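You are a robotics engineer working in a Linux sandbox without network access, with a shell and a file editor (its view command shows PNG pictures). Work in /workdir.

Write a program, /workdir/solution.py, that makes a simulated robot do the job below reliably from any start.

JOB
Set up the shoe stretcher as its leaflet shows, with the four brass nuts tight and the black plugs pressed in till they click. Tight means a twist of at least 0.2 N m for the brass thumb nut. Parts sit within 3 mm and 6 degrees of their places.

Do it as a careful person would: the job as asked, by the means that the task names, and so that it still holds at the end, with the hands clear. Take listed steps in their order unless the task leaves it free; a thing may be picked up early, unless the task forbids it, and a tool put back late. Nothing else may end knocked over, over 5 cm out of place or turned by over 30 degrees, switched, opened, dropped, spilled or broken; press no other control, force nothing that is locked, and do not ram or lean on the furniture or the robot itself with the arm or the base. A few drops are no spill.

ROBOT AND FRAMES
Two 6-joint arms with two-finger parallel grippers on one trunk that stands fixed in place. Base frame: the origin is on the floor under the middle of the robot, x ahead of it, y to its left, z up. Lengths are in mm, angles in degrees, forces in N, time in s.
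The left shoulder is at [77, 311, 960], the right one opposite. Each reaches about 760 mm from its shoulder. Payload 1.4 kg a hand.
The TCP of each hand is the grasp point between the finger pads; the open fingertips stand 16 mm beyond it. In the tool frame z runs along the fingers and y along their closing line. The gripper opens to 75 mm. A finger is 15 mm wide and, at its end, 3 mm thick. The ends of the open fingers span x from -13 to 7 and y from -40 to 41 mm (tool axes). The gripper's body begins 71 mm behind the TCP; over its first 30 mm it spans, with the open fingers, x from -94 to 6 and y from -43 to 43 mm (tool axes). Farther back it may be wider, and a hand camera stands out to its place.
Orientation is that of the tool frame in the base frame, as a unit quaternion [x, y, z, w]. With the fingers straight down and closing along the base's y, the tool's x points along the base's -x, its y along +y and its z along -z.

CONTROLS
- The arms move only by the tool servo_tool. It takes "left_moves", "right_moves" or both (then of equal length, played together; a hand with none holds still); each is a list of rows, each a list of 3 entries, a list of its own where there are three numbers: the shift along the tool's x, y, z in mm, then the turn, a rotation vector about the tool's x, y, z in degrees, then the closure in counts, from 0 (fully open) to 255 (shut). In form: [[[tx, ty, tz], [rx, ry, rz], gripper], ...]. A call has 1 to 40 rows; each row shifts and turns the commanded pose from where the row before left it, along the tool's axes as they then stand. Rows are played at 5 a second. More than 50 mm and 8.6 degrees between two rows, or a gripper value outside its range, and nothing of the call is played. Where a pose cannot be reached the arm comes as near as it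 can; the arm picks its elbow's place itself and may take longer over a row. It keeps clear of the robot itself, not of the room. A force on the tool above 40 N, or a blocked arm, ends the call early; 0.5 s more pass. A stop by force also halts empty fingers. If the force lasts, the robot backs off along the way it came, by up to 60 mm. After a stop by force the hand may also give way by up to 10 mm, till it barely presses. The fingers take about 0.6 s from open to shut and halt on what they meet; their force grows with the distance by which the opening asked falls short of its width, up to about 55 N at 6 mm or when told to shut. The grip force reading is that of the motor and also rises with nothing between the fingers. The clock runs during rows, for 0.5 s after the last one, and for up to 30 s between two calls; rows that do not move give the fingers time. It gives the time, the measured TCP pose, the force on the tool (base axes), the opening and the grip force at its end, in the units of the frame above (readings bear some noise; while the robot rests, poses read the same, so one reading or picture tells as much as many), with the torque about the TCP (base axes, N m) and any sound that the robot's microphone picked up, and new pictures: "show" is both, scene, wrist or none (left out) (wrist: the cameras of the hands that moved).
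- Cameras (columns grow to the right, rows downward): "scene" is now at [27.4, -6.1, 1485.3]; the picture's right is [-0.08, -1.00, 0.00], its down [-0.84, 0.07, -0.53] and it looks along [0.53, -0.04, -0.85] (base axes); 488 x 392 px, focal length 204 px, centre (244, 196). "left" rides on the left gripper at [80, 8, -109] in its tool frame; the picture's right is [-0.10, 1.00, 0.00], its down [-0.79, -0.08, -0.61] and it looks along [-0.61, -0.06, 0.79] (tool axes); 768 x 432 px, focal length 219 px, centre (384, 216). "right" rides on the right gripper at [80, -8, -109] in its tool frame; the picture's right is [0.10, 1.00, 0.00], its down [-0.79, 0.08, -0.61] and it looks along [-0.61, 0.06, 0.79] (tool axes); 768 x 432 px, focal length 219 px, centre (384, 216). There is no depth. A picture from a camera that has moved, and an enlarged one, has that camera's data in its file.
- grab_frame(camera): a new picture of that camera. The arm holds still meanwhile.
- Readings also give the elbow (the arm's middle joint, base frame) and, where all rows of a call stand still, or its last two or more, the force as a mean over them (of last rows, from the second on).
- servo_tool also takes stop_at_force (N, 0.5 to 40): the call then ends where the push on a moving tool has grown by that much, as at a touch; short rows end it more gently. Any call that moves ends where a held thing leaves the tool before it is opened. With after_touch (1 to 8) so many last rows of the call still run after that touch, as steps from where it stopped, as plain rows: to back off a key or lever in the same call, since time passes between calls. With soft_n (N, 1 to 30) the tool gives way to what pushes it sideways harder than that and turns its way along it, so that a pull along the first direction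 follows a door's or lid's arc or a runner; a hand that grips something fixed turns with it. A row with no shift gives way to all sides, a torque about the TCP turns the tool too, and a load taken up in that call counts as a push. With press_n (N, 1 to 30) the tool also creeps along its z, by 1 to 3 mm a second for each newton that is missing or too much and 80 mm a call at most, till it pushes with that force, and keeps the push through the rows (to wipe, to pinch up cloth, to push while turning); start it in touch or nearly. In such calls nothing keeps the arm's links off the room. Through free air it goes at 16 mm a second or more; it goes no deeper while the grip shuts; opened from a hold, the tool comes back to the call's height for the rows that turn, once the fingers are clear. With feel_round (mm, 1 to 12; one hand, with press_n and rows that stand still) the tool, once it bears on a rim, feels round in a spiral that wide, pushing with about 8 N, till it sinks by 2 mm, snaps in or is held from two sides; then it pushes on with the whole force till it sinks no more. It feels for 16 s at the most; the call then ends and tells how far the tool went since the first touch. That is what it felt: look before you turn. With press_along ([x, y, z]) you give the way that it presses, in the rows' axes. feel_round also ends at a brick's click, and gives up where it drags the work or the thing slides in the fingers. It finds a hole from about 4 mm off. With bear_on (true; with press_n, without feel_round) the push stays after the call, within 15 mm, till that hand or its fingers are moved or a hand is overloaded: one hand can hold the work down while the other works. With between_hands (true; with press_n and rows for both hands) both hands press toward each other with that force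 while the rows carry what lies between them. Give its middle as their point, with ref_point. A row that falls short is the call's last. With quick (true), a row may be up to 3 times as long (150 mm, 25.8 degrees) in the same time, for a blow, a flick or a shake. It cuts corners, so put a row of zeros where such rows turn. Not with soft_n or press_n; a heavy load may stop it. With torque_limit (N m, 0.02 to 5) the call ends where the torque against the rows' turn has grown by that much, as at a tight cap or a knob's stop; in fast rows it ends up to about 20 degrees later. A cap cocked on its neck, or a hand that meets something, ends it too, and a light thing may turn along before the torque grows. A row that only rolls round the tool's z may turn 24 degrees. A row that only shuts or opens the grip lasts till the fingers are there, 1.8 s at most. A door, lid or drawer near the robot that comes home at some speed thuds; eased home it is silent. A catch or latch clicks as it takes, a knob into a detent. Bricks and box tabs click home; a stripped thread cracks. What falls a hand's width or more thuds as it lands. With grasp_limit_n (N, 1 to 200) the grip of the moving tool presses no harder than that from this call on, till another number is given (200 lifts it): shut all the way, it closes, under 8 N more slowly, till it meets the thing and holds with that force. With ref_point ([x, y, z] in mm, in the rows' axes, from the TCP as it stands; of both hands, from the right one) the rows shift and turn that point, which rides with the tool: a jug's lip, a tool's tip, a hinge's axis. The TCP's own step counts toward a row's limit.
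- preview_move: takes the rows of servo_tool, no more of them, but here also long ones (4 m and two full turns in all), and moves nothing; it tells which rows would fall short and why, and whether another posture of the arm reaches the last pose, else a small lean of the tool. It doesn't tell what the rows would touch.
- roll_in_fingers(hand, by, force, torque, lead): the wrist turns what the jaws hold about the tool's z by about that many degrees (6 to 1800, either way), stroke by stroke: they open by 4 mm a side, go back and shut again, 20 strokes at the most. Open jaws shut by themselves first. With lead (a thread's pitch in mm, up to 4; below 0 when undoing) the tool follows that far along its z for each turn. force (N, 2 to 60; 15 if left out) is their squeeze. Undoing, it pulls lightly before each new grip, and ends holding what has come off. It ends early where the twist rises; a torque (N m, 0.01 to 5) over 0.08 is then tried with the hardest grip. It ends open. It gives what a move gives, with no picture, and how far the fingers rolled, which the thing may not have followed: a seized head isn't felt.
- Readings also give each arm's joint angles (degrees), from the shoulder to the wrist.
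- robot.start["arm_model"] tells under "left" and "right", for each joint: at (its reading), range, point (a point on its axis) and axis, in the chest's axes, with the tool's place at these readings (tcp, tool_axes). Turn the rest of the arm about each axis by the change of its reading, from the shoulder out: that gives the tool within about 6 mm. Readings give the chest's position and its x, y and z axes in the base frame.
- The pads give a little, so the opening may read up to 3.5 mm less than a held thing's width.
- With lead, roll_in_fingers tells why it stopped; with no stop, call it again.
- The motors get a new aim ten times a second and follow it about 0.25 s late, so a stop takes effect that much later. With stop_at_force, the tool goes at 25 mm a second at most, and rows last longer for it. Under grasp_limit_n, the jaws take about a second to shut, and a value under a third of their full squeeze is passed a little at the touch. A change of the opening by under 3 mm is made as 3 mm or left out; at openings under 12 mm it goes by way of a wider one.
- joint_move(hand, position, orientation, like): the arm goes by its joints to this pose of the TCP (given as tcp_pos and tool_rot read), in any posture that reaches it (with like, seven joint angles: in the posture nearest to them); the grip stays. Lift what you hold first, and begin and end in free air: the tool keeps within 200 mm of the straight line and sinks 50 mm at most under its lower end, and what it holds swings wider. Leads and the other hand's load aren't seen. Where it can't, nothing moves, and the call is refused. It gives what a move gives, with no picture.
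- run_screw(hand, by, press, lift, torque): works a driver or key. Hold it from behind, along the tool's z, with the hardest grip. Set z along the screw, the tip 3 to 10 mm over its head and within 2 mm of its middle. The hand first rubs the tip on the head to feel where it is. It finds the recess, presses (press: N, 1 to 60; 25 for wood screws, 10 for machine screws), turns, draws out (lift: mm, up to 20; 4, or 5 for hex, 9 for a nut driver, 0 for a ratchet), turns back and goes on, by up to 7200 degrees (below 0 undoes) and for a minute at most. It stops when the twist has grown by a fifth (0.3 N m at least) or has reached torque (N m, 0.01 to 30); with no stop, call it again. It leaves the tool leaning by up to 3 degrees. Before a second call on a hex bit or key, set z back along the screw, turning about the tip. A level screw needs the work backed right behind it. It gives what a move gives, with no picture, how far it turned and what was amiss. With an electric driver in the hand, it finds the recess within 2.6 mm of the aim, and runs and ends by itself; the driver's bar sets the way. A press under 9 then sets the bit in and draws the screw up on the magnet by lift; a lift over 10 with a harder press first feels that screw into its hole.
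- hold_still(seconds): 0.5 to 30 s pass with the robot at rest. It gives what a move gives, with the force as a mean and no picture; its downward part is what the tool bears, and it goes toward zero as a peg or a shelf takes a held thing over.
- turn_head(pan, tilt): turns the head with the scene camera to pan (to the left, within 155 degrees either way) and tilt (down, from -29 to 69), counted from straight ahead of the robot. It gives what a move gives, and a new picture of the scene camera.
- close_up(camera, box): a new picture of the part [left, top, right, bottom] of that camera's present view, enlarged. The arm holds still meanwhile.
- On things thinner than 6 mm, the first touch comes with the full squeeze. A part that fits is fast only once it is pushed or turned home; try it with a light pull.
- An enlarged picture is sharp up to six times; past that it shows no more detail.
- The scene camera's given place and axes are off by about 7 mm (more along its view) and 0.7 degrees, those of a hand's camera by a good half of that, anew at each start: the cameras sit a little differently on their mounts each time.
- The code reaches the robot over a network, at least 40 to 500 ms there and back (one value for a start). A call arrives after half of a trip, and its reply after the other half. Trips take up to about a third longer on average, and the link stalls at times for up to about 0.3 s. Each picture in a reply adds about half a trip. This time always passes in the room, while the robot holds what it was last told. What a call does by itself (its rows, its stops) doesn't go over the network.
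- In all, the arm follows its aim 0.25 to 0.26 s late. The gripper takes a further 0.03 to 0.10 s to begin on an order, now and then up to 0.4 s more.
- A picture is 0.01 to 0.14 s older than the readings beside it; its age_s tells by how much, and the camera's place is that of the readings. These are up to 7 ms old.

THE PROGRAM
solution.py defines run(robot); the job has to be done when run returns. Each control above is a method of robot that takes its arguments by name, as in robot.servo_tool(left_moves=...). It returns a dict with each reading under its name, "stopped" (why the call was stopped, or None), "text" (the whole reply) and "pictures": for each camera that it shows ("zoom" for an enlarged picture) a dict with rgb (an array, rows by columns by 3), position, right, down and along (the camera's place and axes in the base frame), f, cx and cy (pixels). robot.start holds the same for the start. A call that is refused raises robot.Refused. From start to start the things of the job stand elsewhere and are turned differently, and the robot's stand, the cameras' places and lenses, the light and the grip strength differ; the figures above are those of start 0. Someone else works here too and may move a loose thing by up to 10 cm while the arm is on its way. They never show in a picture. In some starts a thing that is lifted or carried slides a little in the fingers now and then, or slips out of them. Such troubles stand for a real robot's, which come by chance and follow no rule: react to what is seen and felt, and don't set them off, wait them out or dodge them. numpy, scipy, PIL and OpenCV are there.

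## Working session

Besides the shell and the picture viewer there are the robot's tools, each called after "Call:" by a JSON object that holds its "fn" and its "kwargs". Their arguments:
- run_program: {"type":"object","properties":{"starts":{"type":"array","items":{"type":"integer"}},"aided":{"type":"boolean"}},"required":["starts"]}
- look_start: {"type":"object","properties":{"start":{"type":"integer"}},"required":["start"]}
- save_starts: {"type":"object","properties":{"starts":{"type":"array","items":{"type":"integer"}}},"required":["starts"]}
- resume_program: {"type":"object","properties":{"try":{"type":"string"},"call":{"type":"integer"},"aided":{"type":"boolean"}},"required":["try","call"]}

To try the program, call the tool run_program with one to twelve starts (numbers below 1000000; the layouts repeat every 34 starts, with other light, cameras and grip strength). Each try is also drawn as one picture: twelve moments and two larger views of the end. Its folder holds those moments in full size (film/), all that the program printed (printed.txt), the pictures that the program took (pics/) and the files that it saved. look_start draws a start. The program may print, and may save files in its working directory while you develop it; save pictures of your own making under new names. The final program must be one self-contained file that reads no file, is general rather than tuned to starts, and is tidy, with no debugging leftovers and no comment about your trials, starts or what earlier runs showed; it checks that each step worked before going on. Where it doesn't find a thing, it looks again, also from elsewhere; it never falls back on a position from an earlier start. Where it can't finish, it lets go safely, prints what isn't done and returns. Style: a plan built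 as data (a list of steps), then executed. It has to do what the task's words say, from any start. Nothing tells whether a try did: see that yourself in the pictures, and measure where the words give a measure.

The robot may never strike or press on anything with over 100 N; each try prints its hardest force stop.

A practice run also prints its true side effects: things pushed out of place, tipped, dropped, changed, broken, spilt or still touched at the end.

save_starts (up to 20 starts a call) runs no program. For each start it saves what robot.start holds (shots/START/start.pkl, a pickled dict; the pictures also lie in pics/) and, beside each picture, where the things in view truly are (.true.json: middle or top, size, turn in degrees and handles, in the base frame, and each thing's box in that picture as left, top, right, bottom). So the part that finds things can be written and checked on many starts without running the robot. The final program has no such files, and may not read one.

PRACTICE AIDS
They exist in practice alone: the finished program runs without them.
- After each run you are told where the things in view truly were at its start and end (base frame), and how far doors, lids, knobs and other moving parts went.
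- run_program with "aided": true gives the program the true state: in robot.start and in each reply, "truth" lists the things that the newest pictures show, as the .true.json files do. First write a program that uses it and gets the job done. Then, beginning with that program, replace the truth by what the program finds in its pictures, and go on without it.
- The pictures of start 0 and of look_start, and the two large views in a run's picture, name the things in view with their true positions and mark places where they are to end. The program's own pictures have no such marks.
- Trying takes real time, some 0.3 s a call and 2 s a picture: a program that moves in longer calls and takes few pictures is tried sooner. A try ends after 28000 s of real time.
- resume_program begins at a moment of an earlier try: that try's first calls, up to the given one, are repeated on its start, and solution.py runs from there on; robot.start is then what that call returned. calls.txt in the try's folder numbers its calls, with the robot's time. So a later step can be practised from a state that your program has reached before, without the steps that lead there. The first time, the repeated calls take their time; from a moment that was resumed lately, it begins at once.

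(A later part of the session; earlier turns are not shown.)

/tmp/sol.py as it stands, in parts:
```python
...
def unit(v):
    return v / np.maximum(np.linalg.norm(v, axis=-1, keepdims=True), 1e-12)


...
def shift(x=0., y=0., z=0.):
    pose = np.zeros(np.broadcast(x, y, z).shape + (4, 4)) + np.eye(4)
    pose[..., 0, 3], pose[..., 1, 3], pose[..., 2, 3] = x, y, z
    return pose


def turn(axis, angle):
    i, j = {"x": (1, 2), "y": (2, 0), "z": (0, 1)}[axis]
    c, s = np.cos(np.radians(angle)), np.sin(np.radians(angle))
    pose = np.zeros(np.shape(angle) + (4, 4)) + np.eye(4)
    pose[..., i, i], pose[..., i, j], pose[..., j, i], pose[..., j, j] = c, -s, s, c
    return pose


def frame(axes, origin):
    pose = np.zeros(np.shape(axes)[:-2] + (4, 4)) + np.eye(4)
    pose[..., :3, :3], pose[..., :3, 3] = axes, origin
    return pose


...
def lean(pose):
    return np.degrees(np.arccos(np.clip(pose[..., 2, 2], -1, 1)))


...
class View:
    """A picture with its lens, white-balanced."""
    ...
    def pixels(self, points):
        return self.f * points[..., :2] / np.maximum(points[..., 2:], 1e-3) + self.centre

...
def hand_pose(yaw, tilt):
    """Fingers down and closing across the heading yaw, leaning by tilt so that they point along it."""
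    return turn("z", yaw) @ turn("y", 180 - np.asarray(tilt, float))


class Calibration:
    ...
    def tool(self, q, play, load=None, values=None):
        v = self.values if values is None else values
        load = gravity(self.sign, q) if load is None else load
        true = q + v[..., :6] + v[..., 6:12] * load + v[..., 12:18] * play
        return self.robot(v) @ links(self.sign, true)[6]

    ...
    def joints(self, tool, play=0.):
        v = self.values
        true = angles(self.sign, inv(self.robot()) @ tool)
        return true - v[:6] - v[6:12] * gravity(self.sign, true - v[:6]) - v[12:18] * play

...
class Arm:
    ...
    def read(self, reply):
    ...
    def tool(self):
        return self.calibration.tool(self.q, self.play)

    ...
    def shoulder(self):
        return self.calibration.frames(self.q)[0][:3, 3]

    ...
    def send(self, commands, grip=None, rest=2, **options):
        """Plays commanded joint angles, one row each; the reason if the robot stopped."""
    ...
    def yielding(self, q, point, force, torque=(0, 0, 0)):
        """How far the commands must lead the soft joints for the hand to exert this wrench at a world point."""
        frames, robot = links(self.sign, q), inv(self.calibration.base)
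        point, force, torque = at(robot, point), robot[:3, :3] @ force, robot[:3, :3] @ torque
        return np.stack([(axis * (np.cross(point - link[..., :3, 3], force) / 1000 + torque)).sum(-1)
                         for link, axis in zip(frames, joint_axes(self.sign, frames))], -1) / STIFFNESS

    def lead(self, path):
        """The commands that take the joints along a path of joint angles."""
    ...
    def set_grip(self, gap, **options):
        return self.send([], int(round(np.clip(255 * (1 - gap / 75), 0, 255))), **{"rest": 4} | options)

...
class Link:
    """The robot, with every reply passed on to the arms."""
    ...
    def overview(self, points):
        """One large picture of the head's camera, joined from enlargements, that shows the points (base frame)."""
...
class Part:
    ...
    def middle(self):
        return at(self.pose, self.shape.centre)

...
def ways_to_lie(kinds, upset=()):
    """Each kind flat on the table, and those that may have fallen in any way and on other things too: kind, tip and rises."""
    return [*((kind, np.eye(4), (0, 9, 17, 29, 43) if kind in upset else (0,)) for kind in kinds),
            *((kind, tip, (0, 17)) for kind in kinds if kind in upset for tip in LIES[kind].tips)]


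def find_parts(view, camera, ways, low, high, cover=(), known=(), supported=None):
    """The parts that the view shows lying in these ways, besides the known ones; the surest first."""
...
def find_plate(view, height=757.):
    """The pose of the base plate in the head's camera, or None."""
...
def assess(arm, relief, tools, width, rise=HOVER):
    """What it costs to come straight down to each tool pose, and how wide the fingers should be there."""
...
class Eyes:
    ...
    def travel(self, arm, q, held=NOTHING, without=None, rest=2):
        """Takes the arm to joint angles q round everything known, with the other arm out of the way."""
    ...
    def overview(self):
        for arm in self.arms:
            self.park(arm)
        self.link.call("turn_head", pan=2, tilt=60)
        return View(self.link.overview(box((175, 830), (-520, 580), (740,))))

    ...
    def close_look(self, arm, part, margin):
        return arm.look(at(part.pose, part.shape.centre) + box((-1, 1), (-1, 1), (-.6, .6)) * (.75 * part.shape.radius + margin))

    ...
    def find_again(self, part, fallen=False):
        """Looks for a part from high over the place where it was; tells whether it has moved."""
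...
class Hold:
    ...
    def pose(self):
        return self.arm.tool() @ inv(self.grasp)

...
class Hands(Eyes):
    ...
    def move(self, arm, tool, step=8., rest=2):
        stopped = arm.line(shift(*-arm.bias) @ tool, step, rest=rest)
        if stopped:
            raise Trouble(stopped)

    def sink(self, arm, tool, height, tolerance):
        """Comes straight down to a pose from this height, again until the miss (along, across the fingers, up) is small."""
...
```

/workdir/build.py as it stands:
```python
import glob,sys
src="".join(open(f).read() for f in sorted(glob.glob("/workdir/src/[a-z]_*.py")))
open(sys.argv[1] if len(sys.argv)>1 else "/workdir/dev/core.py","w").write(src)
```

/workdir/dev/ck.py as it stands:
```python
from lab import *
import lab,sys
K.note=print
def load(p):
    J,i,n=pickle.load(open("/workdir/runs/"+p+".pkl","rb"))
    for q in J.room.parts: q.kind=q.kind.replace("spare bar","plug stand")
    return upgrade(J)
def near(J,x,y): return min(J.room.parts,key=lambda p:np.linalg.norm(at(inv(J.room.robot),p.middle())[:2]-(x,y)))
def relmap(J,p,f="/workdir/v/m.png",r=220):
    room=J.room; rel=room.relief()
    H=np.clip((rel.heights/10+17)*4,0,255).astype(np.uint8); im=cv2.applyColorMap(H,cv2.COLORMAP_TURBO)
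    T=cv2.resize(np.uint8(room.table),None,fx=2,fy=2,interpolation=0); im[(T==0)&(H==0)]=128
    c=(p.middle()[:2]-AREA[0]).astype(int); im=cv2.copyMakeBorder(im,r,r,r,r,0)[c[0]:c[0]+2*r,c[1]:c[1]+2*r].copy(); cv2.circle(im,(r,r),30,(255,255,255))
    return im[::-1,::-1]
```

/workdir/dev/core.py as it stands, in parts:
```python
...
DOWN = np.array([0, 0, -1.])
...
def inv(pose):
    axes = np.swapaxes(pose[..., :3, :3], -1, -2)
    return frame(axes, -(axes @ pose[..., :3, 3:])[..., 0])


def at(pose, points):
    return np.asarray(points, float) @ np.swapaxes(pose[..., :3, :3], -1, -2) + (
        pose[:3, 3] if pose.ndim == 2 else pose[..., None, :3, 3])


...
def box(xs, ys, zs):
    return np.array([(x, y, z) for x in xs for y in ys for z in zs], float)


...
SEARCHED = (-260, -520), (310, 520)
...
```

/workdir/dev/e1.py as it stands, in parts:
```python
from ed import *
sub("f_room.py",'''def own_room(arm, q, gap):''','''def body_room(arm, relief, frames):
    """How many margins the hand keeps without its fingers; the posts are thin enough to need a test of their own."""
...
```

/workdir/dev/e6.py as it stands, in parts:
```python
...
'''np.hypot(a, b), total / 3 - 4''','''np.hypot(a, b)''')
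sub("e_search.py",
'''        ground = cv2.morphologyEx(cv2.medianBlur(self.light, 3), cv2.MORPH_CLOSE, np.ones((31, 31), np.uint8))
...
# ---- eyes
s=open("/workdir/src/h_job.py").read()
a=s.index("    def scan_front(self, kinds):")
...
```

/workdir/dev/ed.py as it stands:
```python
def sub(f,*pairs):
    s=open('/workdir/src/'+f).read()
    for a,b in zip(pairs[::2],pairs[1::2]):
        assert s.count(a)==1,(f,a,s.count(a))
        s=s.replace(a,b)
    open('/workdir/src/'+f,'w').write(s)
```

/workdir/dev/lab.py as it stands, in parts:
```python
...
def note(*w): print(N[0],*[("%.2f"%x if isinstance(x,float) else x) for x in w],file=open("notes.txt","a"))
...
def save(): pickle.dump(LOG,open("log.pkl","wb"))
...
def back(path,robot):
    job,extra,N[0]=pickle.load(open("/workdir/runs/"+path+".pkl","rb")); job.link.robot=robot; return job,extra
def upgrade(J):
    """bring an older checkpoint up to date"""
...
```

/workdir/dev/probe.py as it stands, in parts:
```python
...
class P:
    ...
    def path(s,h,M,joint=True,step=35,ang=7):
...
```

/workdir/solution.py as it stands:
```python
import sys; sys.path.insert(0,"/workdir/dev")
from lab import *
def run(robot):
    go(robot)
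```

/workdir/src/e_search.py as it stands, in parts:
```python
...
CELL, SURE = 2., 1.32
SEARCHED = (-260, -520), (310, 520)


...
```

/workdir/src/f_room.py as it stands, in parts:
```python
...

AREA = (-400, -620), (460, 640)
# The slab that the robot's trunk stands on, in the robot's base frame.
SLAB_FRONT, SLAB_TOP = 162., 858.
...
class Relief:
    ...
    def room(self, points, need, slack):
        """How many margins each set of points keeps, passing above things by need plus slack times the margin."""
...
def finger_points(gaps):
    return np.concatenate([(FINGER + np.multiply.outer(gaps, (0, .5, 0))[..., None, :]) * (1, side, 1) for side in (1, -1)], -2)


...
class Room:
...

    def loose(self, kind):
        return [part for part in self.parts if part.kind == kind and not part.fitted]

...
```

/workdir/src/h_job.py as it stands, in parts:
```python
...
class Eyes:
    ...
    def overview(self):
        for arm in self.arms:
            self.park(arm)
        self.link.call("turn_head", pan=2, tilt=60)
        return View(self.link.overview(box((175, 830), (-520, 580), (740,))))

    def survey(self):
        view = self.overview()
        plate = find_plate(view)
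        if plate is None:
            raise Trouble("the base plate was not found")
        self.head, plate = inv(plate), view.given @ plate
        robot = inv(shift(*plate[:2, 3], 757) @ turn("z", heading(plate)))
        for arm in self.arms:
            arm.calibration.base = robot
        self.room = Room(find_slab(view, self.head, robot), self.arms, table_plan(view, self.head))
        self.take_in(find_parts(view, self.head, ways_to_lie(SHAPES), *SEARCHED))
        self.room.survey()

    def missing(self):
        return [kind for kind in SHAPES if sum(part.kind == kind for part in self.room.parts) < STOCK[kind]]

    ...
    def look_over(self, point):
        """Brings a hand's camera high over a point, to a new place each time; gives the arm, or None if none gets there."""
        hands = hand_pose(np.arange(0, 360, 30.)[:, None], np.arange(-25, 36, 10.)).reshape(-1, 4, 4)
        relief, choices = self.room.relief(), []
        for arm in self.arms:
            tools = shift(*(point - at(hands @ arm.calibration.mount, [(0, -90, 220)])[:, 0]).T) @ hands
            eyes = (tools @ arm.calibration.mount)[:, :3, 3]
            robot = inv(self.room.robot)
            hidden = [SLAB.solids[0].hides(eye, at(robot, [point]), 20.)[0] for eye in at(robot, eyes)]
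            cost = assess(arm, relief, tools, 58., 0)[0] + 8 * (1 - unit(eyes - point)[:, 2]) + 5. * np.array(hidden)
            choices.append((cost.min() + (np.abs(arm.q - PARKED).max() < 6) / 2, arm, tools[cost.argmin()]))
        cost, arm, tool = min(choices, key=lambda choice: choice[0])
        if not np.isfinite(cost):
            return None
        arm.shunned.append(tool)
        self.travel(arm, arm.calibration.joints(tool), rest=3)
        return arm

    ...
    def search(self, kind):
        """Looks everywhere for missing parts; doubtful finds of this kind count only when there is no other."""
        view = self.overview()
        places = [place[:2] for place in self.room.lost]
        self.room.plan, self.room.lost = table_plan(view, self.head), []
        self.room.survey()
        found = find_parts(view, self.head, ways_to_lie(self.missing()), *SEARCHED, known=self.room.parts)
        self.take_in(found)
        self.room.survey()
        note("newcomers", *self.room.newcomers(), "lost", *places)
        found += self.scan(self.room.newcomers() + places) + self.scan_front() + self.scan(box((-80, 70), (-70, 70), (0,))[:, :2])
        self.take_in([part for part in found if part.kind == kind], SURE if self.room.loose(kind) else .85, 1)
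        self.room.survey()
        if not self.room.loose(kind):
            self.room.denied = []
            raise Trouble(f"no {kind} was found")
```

View /workdir/runs/056_start27/film.png

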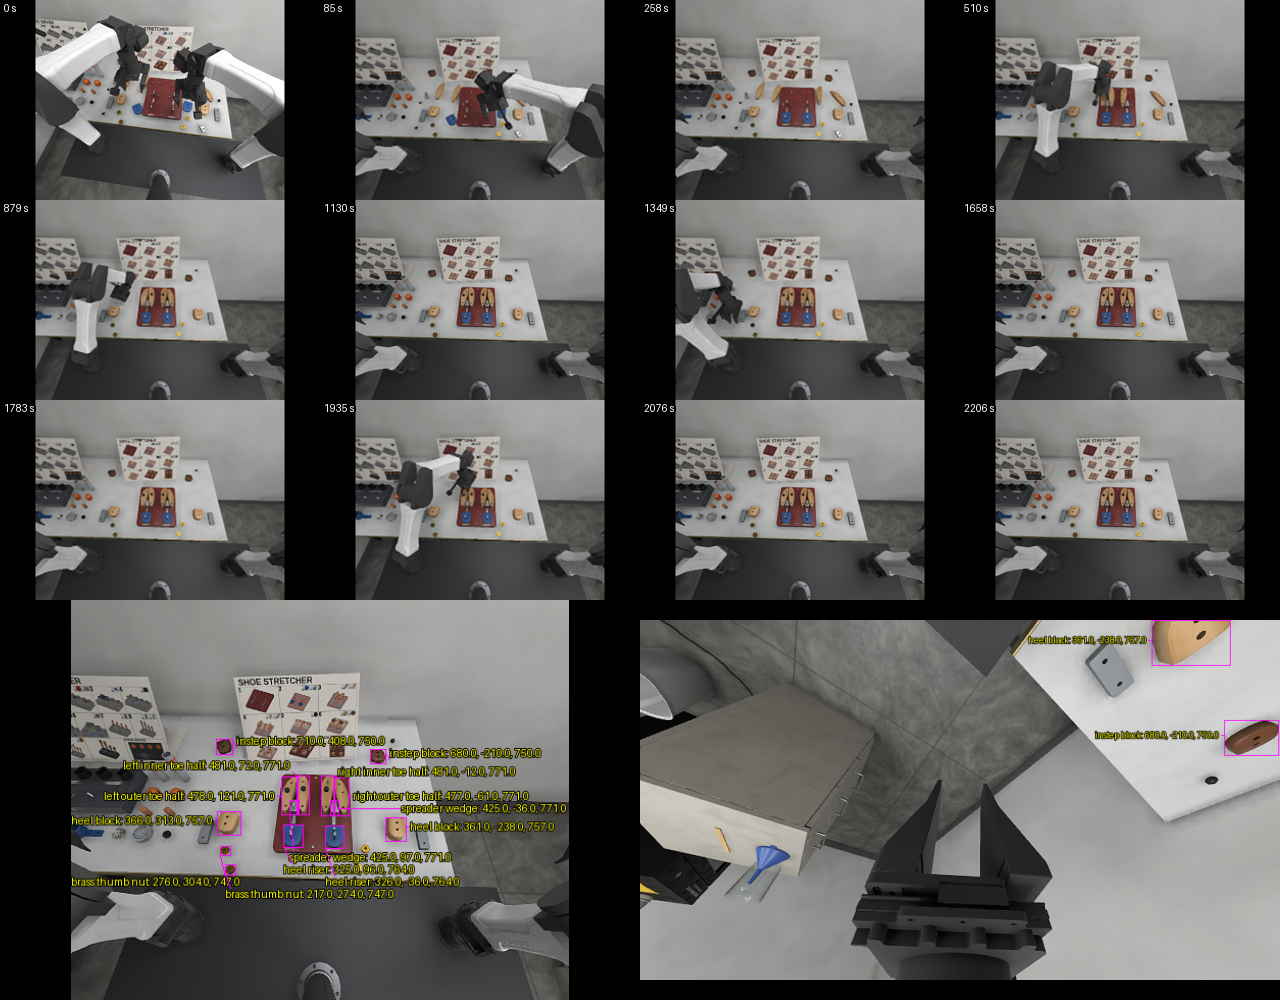

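```bash
cd /workdir/dev; cat t13.py; cat t6.py | head -40; ls ../runs/056_start27/pics | head -40 | tr '\n' ' '
```

```text
from t6 import *
O=pickle.load(open("/workdir/dev/layouts.pkl","rb"))
for st in map(int,sys.argv[1:]):
    PL,cam,ps=O[st]; v=remosaic(st); t=time.time()
    parts=find_parts(v,cam,ways_to_lie(["plug stand","wedge","plug","nut"]),*SEARCHED)
    print(st,"%.0fs"%(time.time()-t),*[(k,[round(float(p.merit),2) for p in parts if p.kind==k][:STOCK[k]+2]) for k in ("plug stand","wedge","plug","nut")])
    ps=[x for x in ps if x[0]!="plug stand"]+[(p.kind,p.pose) for p in parts if p.kind=="plug stand" and p.merit>SURE][:2]
    pickle.dump(ps,open(f"/tmp/ps{st}.pkl","wb"))
from t3 import *
import json
def remosaic(st):
    d=glob.glob(f"/workdir/runs/02[567]_start{st}")[0]; w=pickle.load(open(d+"/survey.pkl","rb")); fs=sorted(glob.glob(d+"/pics/*zoom.png"))
    sc=[f for f in sorted(glob.glob(d+"/pics/*scene.png")) if f<fs[0]][-1]; J=json.load(open(sc[:-4]+".json")); full=cv2.imread(sc)[...,::-1]
    for f in fs:
        j=json.load(open(f[:-4]+".json")); im=np.ascontiguousarray(cv2.imread(f)[...,::-1]); z=j["f"]/J["f"]; k=w["f"]/j["f"]
        x,y=round(J["cx"]-j["cx"]/z),round(J["cy"]-j["cy"]/z); same=full[y:y+round(im.shape[0]/z),x:x+round(im.shape[1]/z)]
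        move=[[k,0,w["cx"]-.5-k*(j["cx"]-.5)],[0,k,w["cy"]-.5-k*(j["cy"]-.5)]]
        cv2.warpAffine(cv2.convertScaleAbs(im,alpha=same.mean()/im.mean()),np.array(move),w["rgb"].shape[1::-1],w["rgb"],1,cv2.BORDER_TRANSPARENT)
    return View(w)
if __name__=="__main__":
    O=pickle.load(open("/workdir/dev/layouts.pkl","rb")); ims=[]
    for st in map(int,sys.argv[1:]):
        PL,cam,ps=O[st]; v=remosaic(st); table,H=survey_table(table_plan(v,cam),[(PLATE,np.eye(4)),(FITTINGS,np.eye(4))]+[(SHAPES[k],p) for k,p in ps])
        im=np.uint8(np.clip(Plan(v,cam,*AREA,TABLE).rgb[...,::-1],0,255)).copy(); im[~table]//=2
        c=cv2.applyColorMap(np.uint8(np.clip((H-TABLE)*1.5,0,255)),cv2.COLORMAP_JET); im[H>TABLE]=(im[H>TABLE]*.4+.6*c[H>TABLE]); im=im[::-1,::-1].copy()[10:380]; cv2.putText(im,str(st),(3,20),0,.7,(255,0,255),2); ims.append(im)
    cv2.imwrite("/workdir/v/m.png",np.vstack([np.hstack(ims[i:i+3]) for i in range(0,len(ims),3)]))
000_left.json 000_left.png 000_right.json 000_right.png 000_scene.json 000_scene.png 004_scene.json 004_scene.png 005_scene.json 005_scene.png 006_zoom.json 006_zoom.png 007_zoom.json 007_zoom.png 008_zoom.json 008_zoom.png 009_zoom.json 009_zoom.png 010_zoom.json 010_zoom.png 011_zoom.json 011_zoom.png 012_zoom.json 012_zoom.png 013_zoom.json 013_zoom.png 014_zoom.json 014_zoom.png 015_zoom.json 015_zoom.png 016_zoom.json 016_zoom.png 018_zoom.json 018_zoom.png 023_left.json 023_left.png 025_left.json 025_left.png 028_left.json 028_left.png 
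```

```bash
cd /workdir/dev; cat > mos.py <<'E'
from ck import *
import json,glob
def picture(f):
    j=json.load(open(f[:-4]+".json")); j["rgb"]=np.ascontiguousarray(cv2.imread(f)[...,::-1]); return j
def mosaic(run,k=0):
    """the k-th overview of a run"""
    fs=sorted(glob.glob(f"/workdir/runs/{run}/pics/*.png"),key=lambda f:int(f.split("/")[-1].split("_")[0]))[3:]
    i=[i for i,f in enumerate(fs) if "scene" in f and "zoom" in fs[i+1]][k]; it=iter(fs[i:])
    class F:
        def call(s,c,**kw): return {"pictures":{"scene" if c=="grab_frame" else "zoom":picture(next(it))}}
    return View(Link.overview(F(),box((175,830),(-520,580),(740,))))
if __name__=="__main__":
    v=mosaic(sys.argv[1]); cv2.imwrite("/workdir/v/m.png",np.uint8(np.clip(v.rgb[...,::-1],0,255)))
    cam=inv(find_plate(v)); PL=v.given@inv(cam)
    for p in find_parts(v,cam,ways_to_lie(["plug"]),*SEARCHED): print(p.kind,round(p.merit,2),p.middle(),at(PL,p.middle()),v.pixels(at(inv(cam),p.middle())))
E
python3 ../build.py; python3 mos.py 056_start27
```

```text
plug 1.9 [-167.   370.1   -8. ] [240.6 403.5 743.7] [373.6 830.6]
plug 1.84 [ 11.5 394.5  -8. ] [418.9 428.9 740.8] [413.8 585.2]
plug 1.46 [  21.8 -374.3   -8. ] [ 433.6 -339.8  740.6] [1497.2  598.8]
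plug 1.46 [-96.5 474.   -8. ] [310.5 507.8 742.6] [250.  723.2]
```

View /workdir/v/m.png

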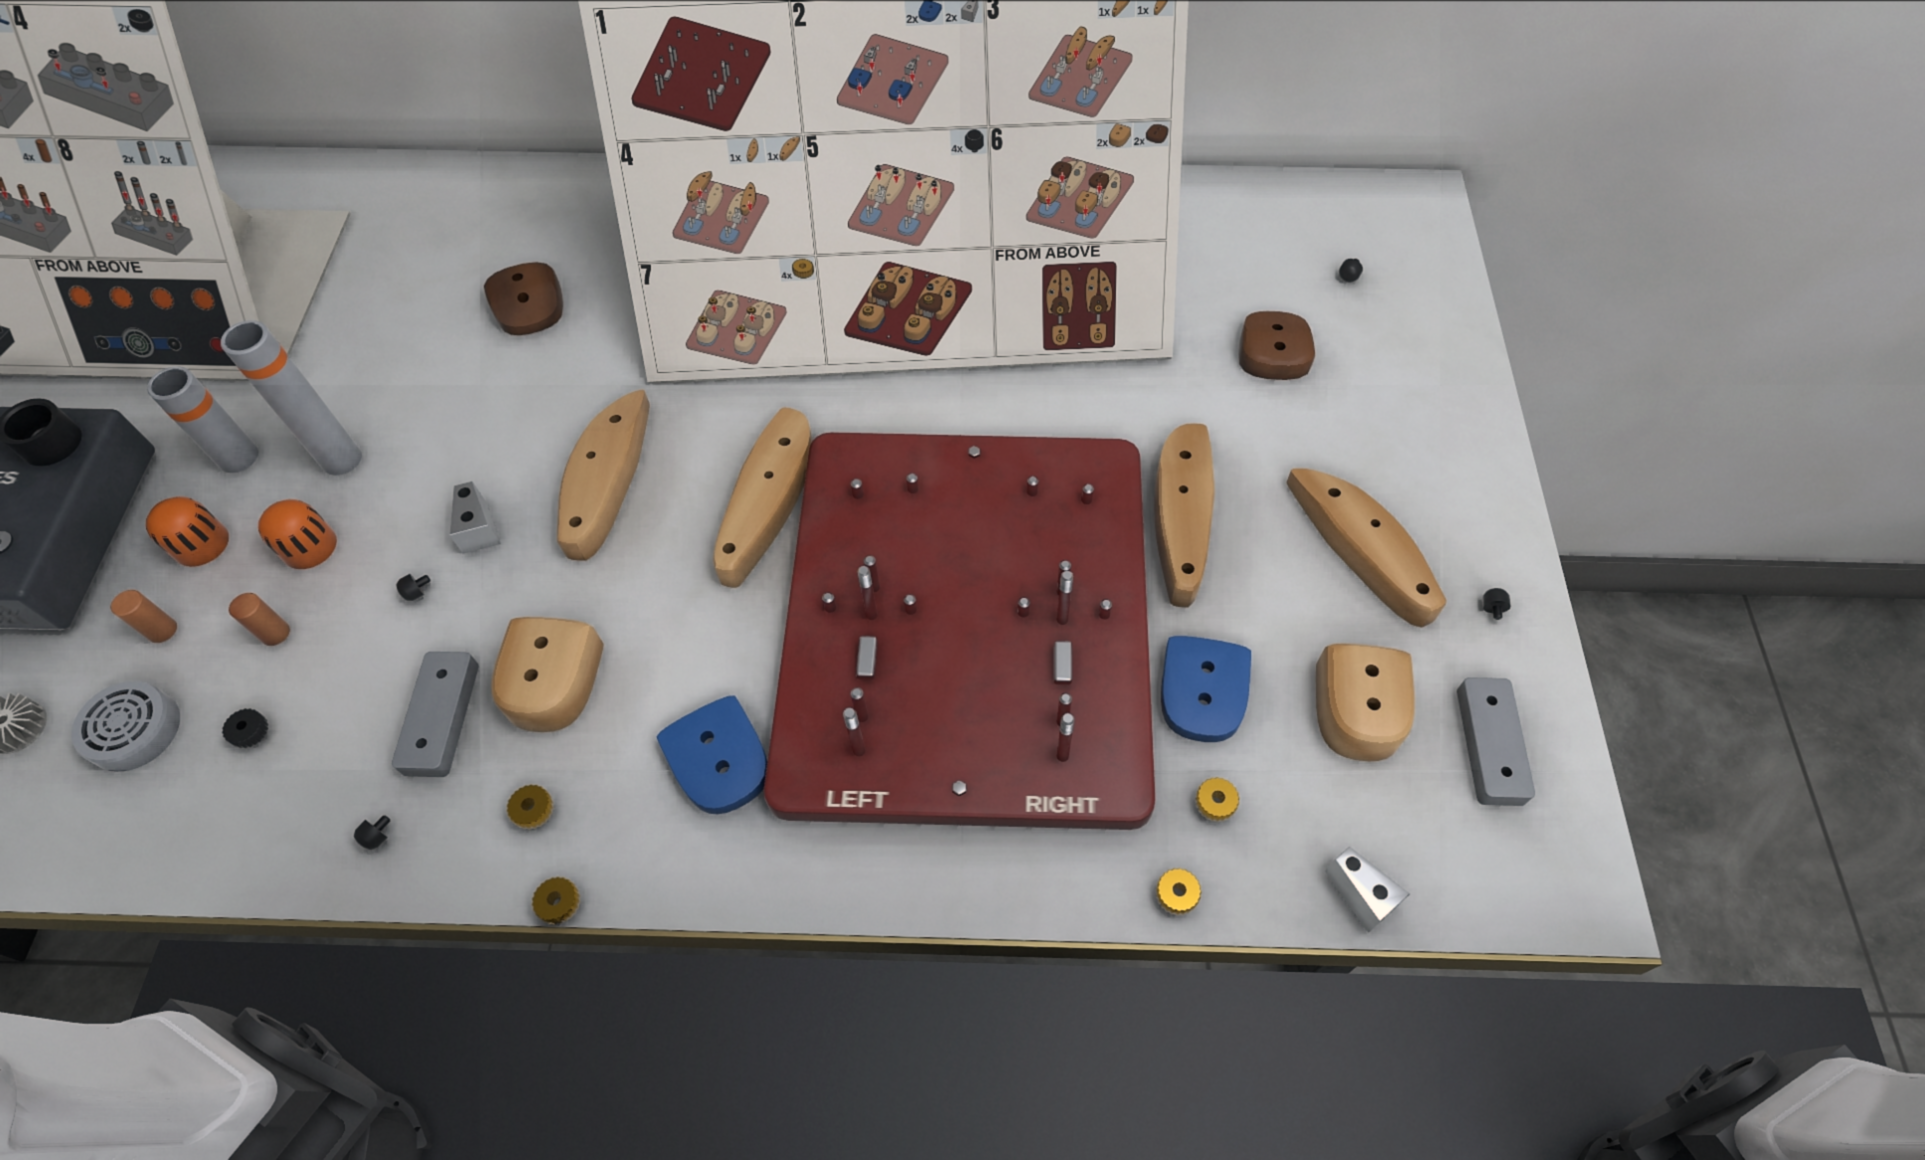

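```bash
cd /workdir/dev; cat > e2.py <<'E'
from ed import *
sub("e_search.py",'''SEARCHED = (-260, -520), (310, 520)
''','')
sub("f_room.py",'''AREA = (-400, -620), (460, 640)
''','''AREA = (-440, -620), (520, 660)
# The part of the table in which things are looked for, in the robot's base frame.
SEARCHED = box((175, 830), (-560, 580), (740,))
''',
'''    def loose(self, kind):''','''    def bounds(self):
        corners = at(self.robot, SEARCHED)[:, :2]
        return corners.min(0), corners.max(0)

    def loose(self, kind):''')
sub("h_job.py",'''self.link.overview(box((175, 830), (-520, 580), (740,)))''','''self.link.overview(SEARCHED)''',
'''ways_to_lie(SHAPES), *SEARCHED))''','''ways_to_lie(SHAPES), *self.room.bounds()))''',
'''ways_to_lie(self.missing()), *SEARCHED, known''','''ways_to_lie(self.missing()), *self.room.bounds(), known''',
'''        hands = hand_pose(np.arange(0, 360, 30.)[:, None], np.arange(-25, 36, 10.)).reshape(-1, 4, 4)
        relief, choices = self.room.relief(), []
        for arm in self.arms:
            tools = shift(*(point - at(hands @ arm.calibration.mount, [(0, -90, 220)])[:, 0]).T) @ hands
''','''        hands = hand_pose(np.arange(0, 360, 30.)[:, None], np.arange(-25, 56, 10.)).reshape(-1, 4, 4)
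        relief, choices = self.room.relief(), []
        for arm, (spot_seen, added) in product(self.arms, (((0, -90, 220), 0), ((0, -150, 235), 2.5))):
            tools = shift(*(point - at(hands @ arm.calibration.mount, [spot_seen])[:, 0]).T) @ hands
''','''choices.append((cost.min() + (np.abs(arm.q - PARKED).max() < 6) / 2,''','''choices.append((cost.min() + added + (np.abs(arm.q - PARKED).max() < 6) / 2,''')
E
grep -n "AREA" ../src/* | cut -c1-140; grep CHECKPOINT ../runs/056_start25/notes.txt; tail -3 ../runs/056_start25/calls.txt; grep -n "^12[0-9] " ../runs/056_start25/calls.txt | head
```

```text
../src/f_room.py:5:AREA = (-400, -620), (460, 640)
../src/f_room.py:25:    return Plan(view, camera, *AREA, TABLE, [(SLAB, inv(view.given) @ shift(24))])
../src/f_room.py:62:                cells = points[:, :2] - AREA[0]
../src/f_room.py:74:        i, j = np.moveaxis(np.clip(points[..., :2] - AREA[0] + .5, 0, np.subtract(self.heights.shape, 1)).astype(int), -
../src/f_room.py:165:        return tuple(np.moveaxis(np.clip((points[..., :2] - AREA[0]) / CELL, 0, np.subtract(self.bare.shape, 1)).astype
../src/f_room.py:171:        return [AREA[0] + CELL * cells.mean(0) for cells in spots[:3]]
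../src/f_room.py:196:        x, y = np.meshgrid(*(np.arange(a, b, CELL) for a, b in zip(*AREA)), indexing="ij")
16 CHECKPOINT s0
33 CHECKPOINT s1
51 CHECKPOINT s2
51 CHECKPOINT s3
76 CHECKPOINT s4
107 CHECKPOINT s5
129 CHECKPOINT s6
496 1219.7 s servo_tool
497 1222.1 s servo_tool
498 1226.6 s servo_tool
120:120 247.2 s grab_frame
121:121 247.4 s close_up
122:122 248.5 s servo_tool
123:123 250.3 s servo_tool
124:124 252.2 s servo_tool
125:125 253.6 s servo_tool
126:126 256.2 s servo_tool
127:127 258.6 s servo_tool
128:128 261.1 s servo_tool
129:129 261.1 s close_up
```

```bash
cd /workdir/dev; python3 - <<'E'
s=open("e2.py").read()
s=s.replace("""sub("f_room.py",'''AREA = (-400, -620), (460, 640)
''','''AREA = (-440, -620), (520, 660)
# The part of the table in which things are looked for, in the robot's base frame.
SEARCHED = box((175, 830), (-560, 580), (740,))
''',""","""sub("f_room.py",'''AREA = (-400, -620), (460, 640)
''','''AREA = (-400, -620), (460, 640)
# The part of the table in which things are looked for, in the robot's base frame.
SEARCHED = box((175, 830), (-540, 580), (740,))
''',""").replace("return corners.min(0), corners.max(0)","return np.maximum(corners.min(0), (-360, -520)), np.minimum(corners.max(0), (440, 520))")
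open("e2.py","w").write(s)
E
python3 e2.py; python3 ../build.py
cat > exp_top.py <<'E'
import sys; sys.path.insert(0,"/workdir/dev")
from lab import *
def run(robot):
    J,i=back("056_start25/ck/s6",robot); J.__class__=Job; upgrade(J); room=J.room
    p=max(room.loose("wedge"),key=lambda p:p.middle()[0])
    try:
      for force,roll,dx in ((3.5,90,0),(3.5,65,0),(7,90,0),(2,0,0)):
        J.find_again(p); m0=p.middle(); arm=J.arms[0]
        inward=unit((arm.shoulder()-m0)*(1,1,0)); note("dist",np.linalg.norm((arm.shoulder()-m0)[:2]))
        pt=at(p.pose,(11,0,26)); yaw=np.degrees(np.arctan2(-inward[1],-inward[0]))
        hands=np.array([hand_pose(yaw+d,t)@turn("z",roll*s) for d in (-8,-4,0,4,8) for t in range(30,76,3) for s in (1,-1)])
        FP=finger_points(-3.); W=at(hands,FP); tips=W[np.arange(len(W)),W[...,2].argmin(1)]
        tools=shift(*(pt-tips).T)@hands; cost=assess(arm,room.relief(p),tools,-3.,25)[0]; tool=tools[cost.argmin()]
        note("EXP",force,roll,cost.min(),180-lean(tool),arm.calibration.joints(tool))
        if not np.isfinite(cost.min()): continue
        arm.set_grip(0,rest=5); J.travel(arm,arm.calibration.joints(shift(z=25)@tool),rest=1)
        J.sink(arm,shift(z=7)@tool,18,(1.6,1.6,2.5)); J.move(arm,shift(z=-2)@tool,4); start=arm.tool(); way=25*inward
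        note("from",start[:3,3]-tool[:3,3],arm.force)
        steps=np.linspace(0,1,7)[:,None]; path=arm.calibration.joints(shift(*(steps*way).T)@start); points=at(start,(0,0,16))+steps*way
        arm.send(arm.lead(path)+[arm.yielding(q,x,force*DOWN+.4*force*inward) for q,x in zip(path,points)])
        note("dragged",arm.tool()[:3,3]-start[:3,3],arm.force); J.close_look(arm,p,30)
        J.move(arm,shift(z=30)@arm.tool(),6); J.find_again(p); note("MOVED",p.middle()-m0)
    except Exception: traceback.print_exc(file=sys.stdout)
    save()
E
cp exp_top.py ../solution.py
```

```text
(no output)
```

Call:
{"fn": "resume_program", "kwargs": {"try": "056_start25", "call": 129}}

```text
start 25: the program ran to its end; ended at 385 s after 64 calls; force stops 0; side effects: none; picture: runs/058_start25/film.png
truly, at the start (base frame, mm): left outer toe half middle [610.0, 372.0, 753.0], turned -82.0 degrees; left inner toe half middle [593.0, 273.0, 753.0], turned -83.0 degrees; spreader wedge middle [793.0, 360.0, 753.0], turned -92.0 degrees; instep block middle [551.0, 459.0, 750.0], turned -87.0 degrees; heel riser middle [440.0, 240.0, 746.0], turned -86.0 degrees; heel block middle [439.0, 360.0, 757.0], turned -74.0 degrees; right outer toe half middle [583.0, -164.0, 753.0], turned -85.0 degrees; right inner toe half middle [596.0, -78.0, 753.0], turned -102.0 degrees; spreader wedge middle [374.0, -189.0, 753.0], turned -140.0 degrees; instep block middle [692.0, -280.0, 750.0], turned -55.0 degrees; heel riser middle [455.0, -123.0, 746.0], turned -89.0 degrees; heel block middle [452.0, -197.0, 757.0], turned -89.0 degrees; pressure plug middle [354.0, 142.0, 749.0], turned -80.0 degrees; pressure plug middle [718.0, 323.0, 749.0], turned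 -54.0 degrees; brass thumb nut middle [346.0, 519.0, 747.0], turned 39.0 degrees; brass thumb nut middle [365.0, 351.0, 747.0], turned 86.0 degrees
truly, at the end (base frame, mm): left outer toe half middle [610.0, 372.0, 753.0], turned -82.0 degrees; left inner toe half middle [593.0, 273.0, 753.0], turned -83.0 degrees; spreader wedge middle [750.0, 355.0, 753.0], turned -92.0 degrees; instep block middle [551.0, 459.0, 750.0], turned -87.0 degrees; heel riser middle [426.0, 14.0, 764.0], turned -90.0 degrees; heel block middle [439.0, 360.0, 757.0], turned -74.0 degrees; right outer toe half middle [583.0, -164.0, 753.0], turned -85.0 degrees; right inner toe half middle [596.0, -78.0, 753.0], turned -102.0 degrees; spreader wedge middle [526.0, 145.0, 771.0], turned -90.0 degrees; instep block middle [692.0, -280.0, 750.0], turned -55.0 degrees; heel riser middle [426.0, 146.0, 764.0], turned -90.0 degrees; heel block middle [452.0, -197.0, 757.0], turned -89.0 degrees; pressure plug middle [354.0, 142.0, 749.0], turned -80.0 degrees; pressure plug middle [718.0, 323.0, 749.0], turned -54.0 degrees; brass thumb nut middle [346.0, 519.0, 747.0], turned 39.0 degrees; brass thumb nut middle [365.0, 351.0, 747.0], turned 86.0 degrees
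```

```bash
cd /workdir; ls -d runs/058*; cat runs/058*/notes.txt | cut -c1-180
```

```text
runs/058_start25
131 rival [130.4]
131 loose wedge 0.91 1.00 4.96 0.00 [-0.5 -3.4 -0.2]
131 dist 732.37
131 EXP 3.50 90 2.38 69.00 [-10.8  84.5  49.3 -24.1  79.7  88. ]
133 travel missed [ 2.7 11.6  1.9 -1.3  0.5  0.1]
137 sink [ 1.2  1.9 -1.9] [0. 0. 0.]
139 sink [ 1.8  0.7 -1.9] [-1.1  0.7 -1.1]
141 sink [ 1.4  0.6 -0.7] [-1.3  1.3 -1.7]
142 from [0.4 0.9 0.3] [-12.4  -1.7   5.6]
143 dragged [-24.1  -3.8  -0.4] [ 9.6  1.3 -1.9]
147 rival [131.7]
147 loose wedge 0.89 1.00 5.29 0.00 [-3.5  2.   0.3]
147 MOVED [-3.5  2.   0. ]
149 rival [130.6]
149 loose wedge 0.95 1.00 4.49 0.00 [ 0.  -0.1 -0. ]
149 dist 729.08
149 EXP 3.50 65 2.84 63.00 [ -8.4  80.1  48.1 -12.6  89.6  66.9]
153 sink [-2.4  0.6 -2. ] [0. 0. 0.]
155 sink [-1.   0.2 -1.5] [-1.1 -0.9 -1.1]
156 from [ 0.6 -0.3  1. ] [-12.8  -2.9   4.5]
157 dragged [-26.3  -3.   -3.3] [11.   0.9 -0.9]
161 rival [23.9]
161 loose wedge 0.16 0.50 0.98 0.00 [  5.6  -6.5 -13.5]
162 round [(1.91, 0, array([-16.8,  -3.3,   0. ])), (0.85, 0, array([ -58., -125.,    0.]))]
163 rival [138.4]
163 loose wedge 0.92 1.00 5.85 0.00 [-0.3  0.1 -0.1]
163 MOVED [-17.1  -3.2   0. ]
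165 rival [142.9]
165 loose wedge 0.96 1.00 5.83 0.00 [ 0.1 -0.9 -0.1]
165 dist 711.85
165 EXP 7 90 2.16 54.00 [-9.6 77.1 50.4 -2.9 85.2 88.8]
168 sink [ 3.9  2.7 -2.5] [0. 0. 0.]
170 sink [ 0.6  0.9 -2. ] [-1.6  2.  -1.4]
171 from [0.7 0.7 0.7] [-12.4  -1.5   4. ]
172 dragged [-28.   -3.1  -3. ] [9.6 1.3 3. ]
176 rival [138.5]
176 loose wedge 0.93 1.00 5.65 0.00 [-6.2 -0.2  0.7]
176 MOVED [-6.2 -0.2  0. ]
178 rival [131.8]
178 loose wedge 0.89 1.00 5.29 0.00 [-0.6  1.3 -0.8]
178 dist 705.10
178 EXP 2 0 3.04 60.00 [-3.2 75.2 49.7 -6.  97.5  6.6]
181 sink [-1.6  4.1 -2. ] [0. 0. 0.]
183 sink [1.6 0.6 4.6] [-1.4  2.  -1.1]
185 sink [-0.4 -0.  -0.9] [-0.9  2.4  0.3]
186 from [ 1.7 -0.   1.2] [-9.  -0.5  3.2]
187 dragged [-26.7  -1.2  -2. ] [11.2  1.3 -1.9]
191 rival [25.3]
191 loose wedge 0.17 0.50 1.05 0.00 [ 7.  -2.  -6.5]
192 round [(1.89, 0, array([-15.2,  -0.2,   0. ])), (0.79, 0, array([-81.9, -98.3,   0. ])), (0.55, 0, array([  72.9, -125.6,    0. ]))]
193 rival [136.9]
193 loose wedge 0.91 1.00 5.74 0.00 [ 0.1 -0.1 -0.1]
193 MOVED [-15.2  -0.3   0. ]
```

```bash
cd /workdir/dev; cat > exp_top.py <<'E'
import sys; sys.path.insert(0,"/workdir/dev")
from lab import *
def run(robot):
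    J,i=back("056_start25/ck/s6",robot); J.__class__=Job; upgrade(J); room=J.room
    p=max(room.loose("heel block"),key=lambda p:p.middle()[1]); sgn=1
    try:
      for force,roll,tilt in ((4,0,15),(4,0,50),(4,65,55),(4,90,55),(8,90,55),(4,45,55),(4,0,0),(4,0,-20)):
        J.find_again(p); m0=p.middle(); arm=J.arms[0]
        inward=unit((arm.shoulder()-m0)*(1,1,0))*(1 if np.linalg.norm((arm.shoulder()-m0)[:2])>360 else -1)
        pt=at(p.pose,(12,10,34)); yaw=0
        hands=np.array([hand_pose(yaw+d,t)@turn("z",roll*s) for d in (-8,-4,0,4,8) for t in (tilt,) for s in (1,-1)])
        FP=finger_points(-3.); W=at(hands,FP); tips=W[np.arange(len(W)),W[...,2].argmin(1)]
        tools=shift(*(pt-tips).T)@hands; cost=assess(arm,room.relief(p),tools,-3.,25)[0]; tool=tools[cost.argmin()]
        note("EXP",force,roll,cost.min(),180-lean(tool),arm.calibration.joints(tool))
        if not np.isfinite(cost.min()): continue
        arm.set_grip(0,rest=5); J.travel(arm,arm.calibration.joints(shift(z=25)@tool),rest=1)
        J.sink(arm,shift(z=7)@tool,18,(1.6,1.6,2.5)); J.move(arm,shift(z=-2)@tool,4); start=arm.tool(); way=16*p.pose[:3,0]*np.sign(p.pose[:3,0]@inward)
        note("from",start[:3,3]-tool[:3,3],arm.force)
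        steps=np.linspace(0,1,7)[:,None]; path=arm.calibration.joints(shift(*(steps*way).T)@start); points=at(start,(0,0,16))+steps*way
        arm.send(arm.lead(path)+[arm.yielding(q,x,force*DOWN+.4*force*unit(way)) for q,x in zip(path,points)])
        note("dragged",arm.tool()[:3,3]-start[:3,3],arm.force); J.close_look(arm,p,30)
        J.move(arm,shift(z=30)@arm.tool(),6); J.find_again(p); note("MOVED",p.middle()-m0)
    except Exception: traceback.print_exc(file=sys.stdout)
    save()
E
cp exp_top.py ../solution.py
```

```text
(no output)
```

Call:
{"fn": "resume_program", "kwargs": {"try": "056_start25", "call": 129}}

```text
start 25: the program ran to its end; ended at 489 s after 100 calls; force stops 0; side effects: none; picture: runs/059_start25/film.png
truly, at the start (base frame, mm): left outer toe half middle [610.0, 372.0, 753.0], turned -82.0 degrees; left inner toe half middle [593.0, 273.0, 753.0], turned -83.0 degrees; spreader wedge middle [793.0, 360.0, 753.0], turned -92.0 degrees; instep block middle [551.0, 459.0, 750.0], turned -87.0 degrees; heel riser middle [440.0, 240.0, 746.0], turned -86.0 degrees; heel block middle [439.0, 360.0, 757.0], turned -74.0 degrees; right outer toe half middle [583.0, -164.0, 753.0], turned -85.0 degrees; right inner toe half middle [596.0, -78.0, 753.0], turned -102.0 degrees; spreader wedge middle [374.0, -189.0, 753.0], turned -140.0 degrees; instep block middle [692.0, -280.0, 750.0], turned -55.0 degrees; heel riser middle [455.0, -123.0, 746.0], turned -89.0 degrees; heel block middle [452.0, -197.0, 757.0], turned -89.0 degrees; pressure plug middle [354.0, 142.0, 749.0], turned -80.0 degrees; pressure plug middle [718.0, 323.0, 749.0], turned -54.0 degrees; brass thumb nut middle [346.0, 519.0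, 747.0], turned 39.0 degrees; brass thumb nut middle [365.0, 351.0, 747.0], turned 86.0 degrees
truly, at the end (base frame, mm): left outer toe half middle [610.0, 372.0, 753.0], turned -82.0 degrees; left inner toe half middle [593.0, 273.0, 753.0], turned -83.0 degrees; spreader wedge middle [793.0, 360.0, 753.0], turned -92.0 degrees; instep block middle [551.0, 459.0, 750.0], turned -87.0 degrees; heel riser middle [426.0, 14.0, 764.0], turned -90.0 degrees; heel block middle [430.0, 358.0, 757.0], turned -73.0 degrees; right outer toe half middle [583.0, -164.0, 753.0], turned -85.0 degrees; right inner toe half middle [596.0, -78.0, 753.0], turned -102.0 degrees; spreader wedge middle [526.0, 145.0, 771.0], turned -90.0 degrees; instep block middle [692.0, -280.0, 750.0], turned -55.0 degrees; heel riser middle [426.0, 146.0, 764.0], turned -90.0 degrees; heel block middle [452.0, -197.0, 757.0], turned -89.0 degrees; pressure plug middle [718.0, 323.0, 749.0], turned -54.0 degrees; brass thumb nut middle [346.0, 519.0, 747.0], turned 39.0 degrees; brass thumb nut middle [365.0, 351.0, 747.0], turned 86.0 degrees; pressure plug middle [348.0, -264.0, 749.0], turned 128.0 degrees
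```

```bash
cd /workdir; cat runs/059*/notes.txt | grep "EXP\|from\|dragged\|MOVED" | cut -c1-180
```

```text
131 EXP 4 0 0.27 15.00 [-11.5  32.1 108.1  24.1  88.2  -1.5]
137 from [1.4 0.6 0.8] [0.6 1.8 6. ]
138 dragged [-9.7 -2.   0.2] [7.1 2.2 2. ]
142 MOVED [-1.7 -1.8  0. ]
144 EXP 4 0 1.03 50.00 [-12.8  20.4 149.5 -40.8  85.6  -1.4]
150 from [2.2 1.1 0.5] [-0.7  1.2  4.6]
151 dragged [-15.   -3.4  -0.9] [3.7 1.6 1.8]
155 MOVED [ 0.1 -0.5  0. ]
157 EXP 4 65 1.20 55.00 [-28.   30.  149.7 -51.   63.5  46.8]
161 from [2.6 1.4 0.2] [ 0.1 -0.7  5.1]
162 dragged [-13.8  -5.7  -0.9] [ 4.4  0.1 -0.4]
166 MOVED [-3.2 -1.1  0. ]
168 EXP 4 90 1.20 55.00 [-31.9  34.2 149.1 -51.8  57.6  65.9]
174 from [ 1.6  1.2 -0.3] [-1.9 -1.9  5.8]
175 dragged [-13.3  -5.5  -0.9] [ 3.9  0.  -0.2]
179 MOVED [-0.9 -0.5  0. ]
181 EXP 8 90 1.20 55.00 [-31.3  34.3 149.1 -52.1  57.9  66.3]
188 from [3.6 3.  0.1] [-2.8 -1.1  4.7]
189 dragged [-16.4  -7.   -3.4] [4.3 0.4 3.4]
193 MOVED [-1.2  1.2  0. ]
195 EXP 4 45 1.20 55.00 [-25.4  26.7 150.2 -49.   65.5  28.6]
199 from [2.1 1.5 0.7] [-0.2  0.2  4.8]
200 dragged [-15.6  -7.3  -1. ] [4.  0.1 0.9]
204 MOVED [-0.6 -0.7  0. ]
207 EXP 4 0 0.20 0.00 [ -9.5  42.6  90.9  46.   89.  -15.7]
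213 from [1.3 0.5 0.3] [0.5 1.6 5.4]
214 dragged [-10.1  -1.8   0.5] [7.7 2.5 2.1]
218 MOVED [-2.4 -0.8  0. ]
220 EXP 4 0 1.78 20.00 [ -7.2  63.7  57.9  77.5  94.1 -12.5]
224 from [2.3 0.7 2.2] [ 2.4 -0.8  4.9]
225 dragged [-9.4 -2.7  0. ] [10.8  2.2  2.9]
229 MOVED [-2.7  0.4  0. ]
```

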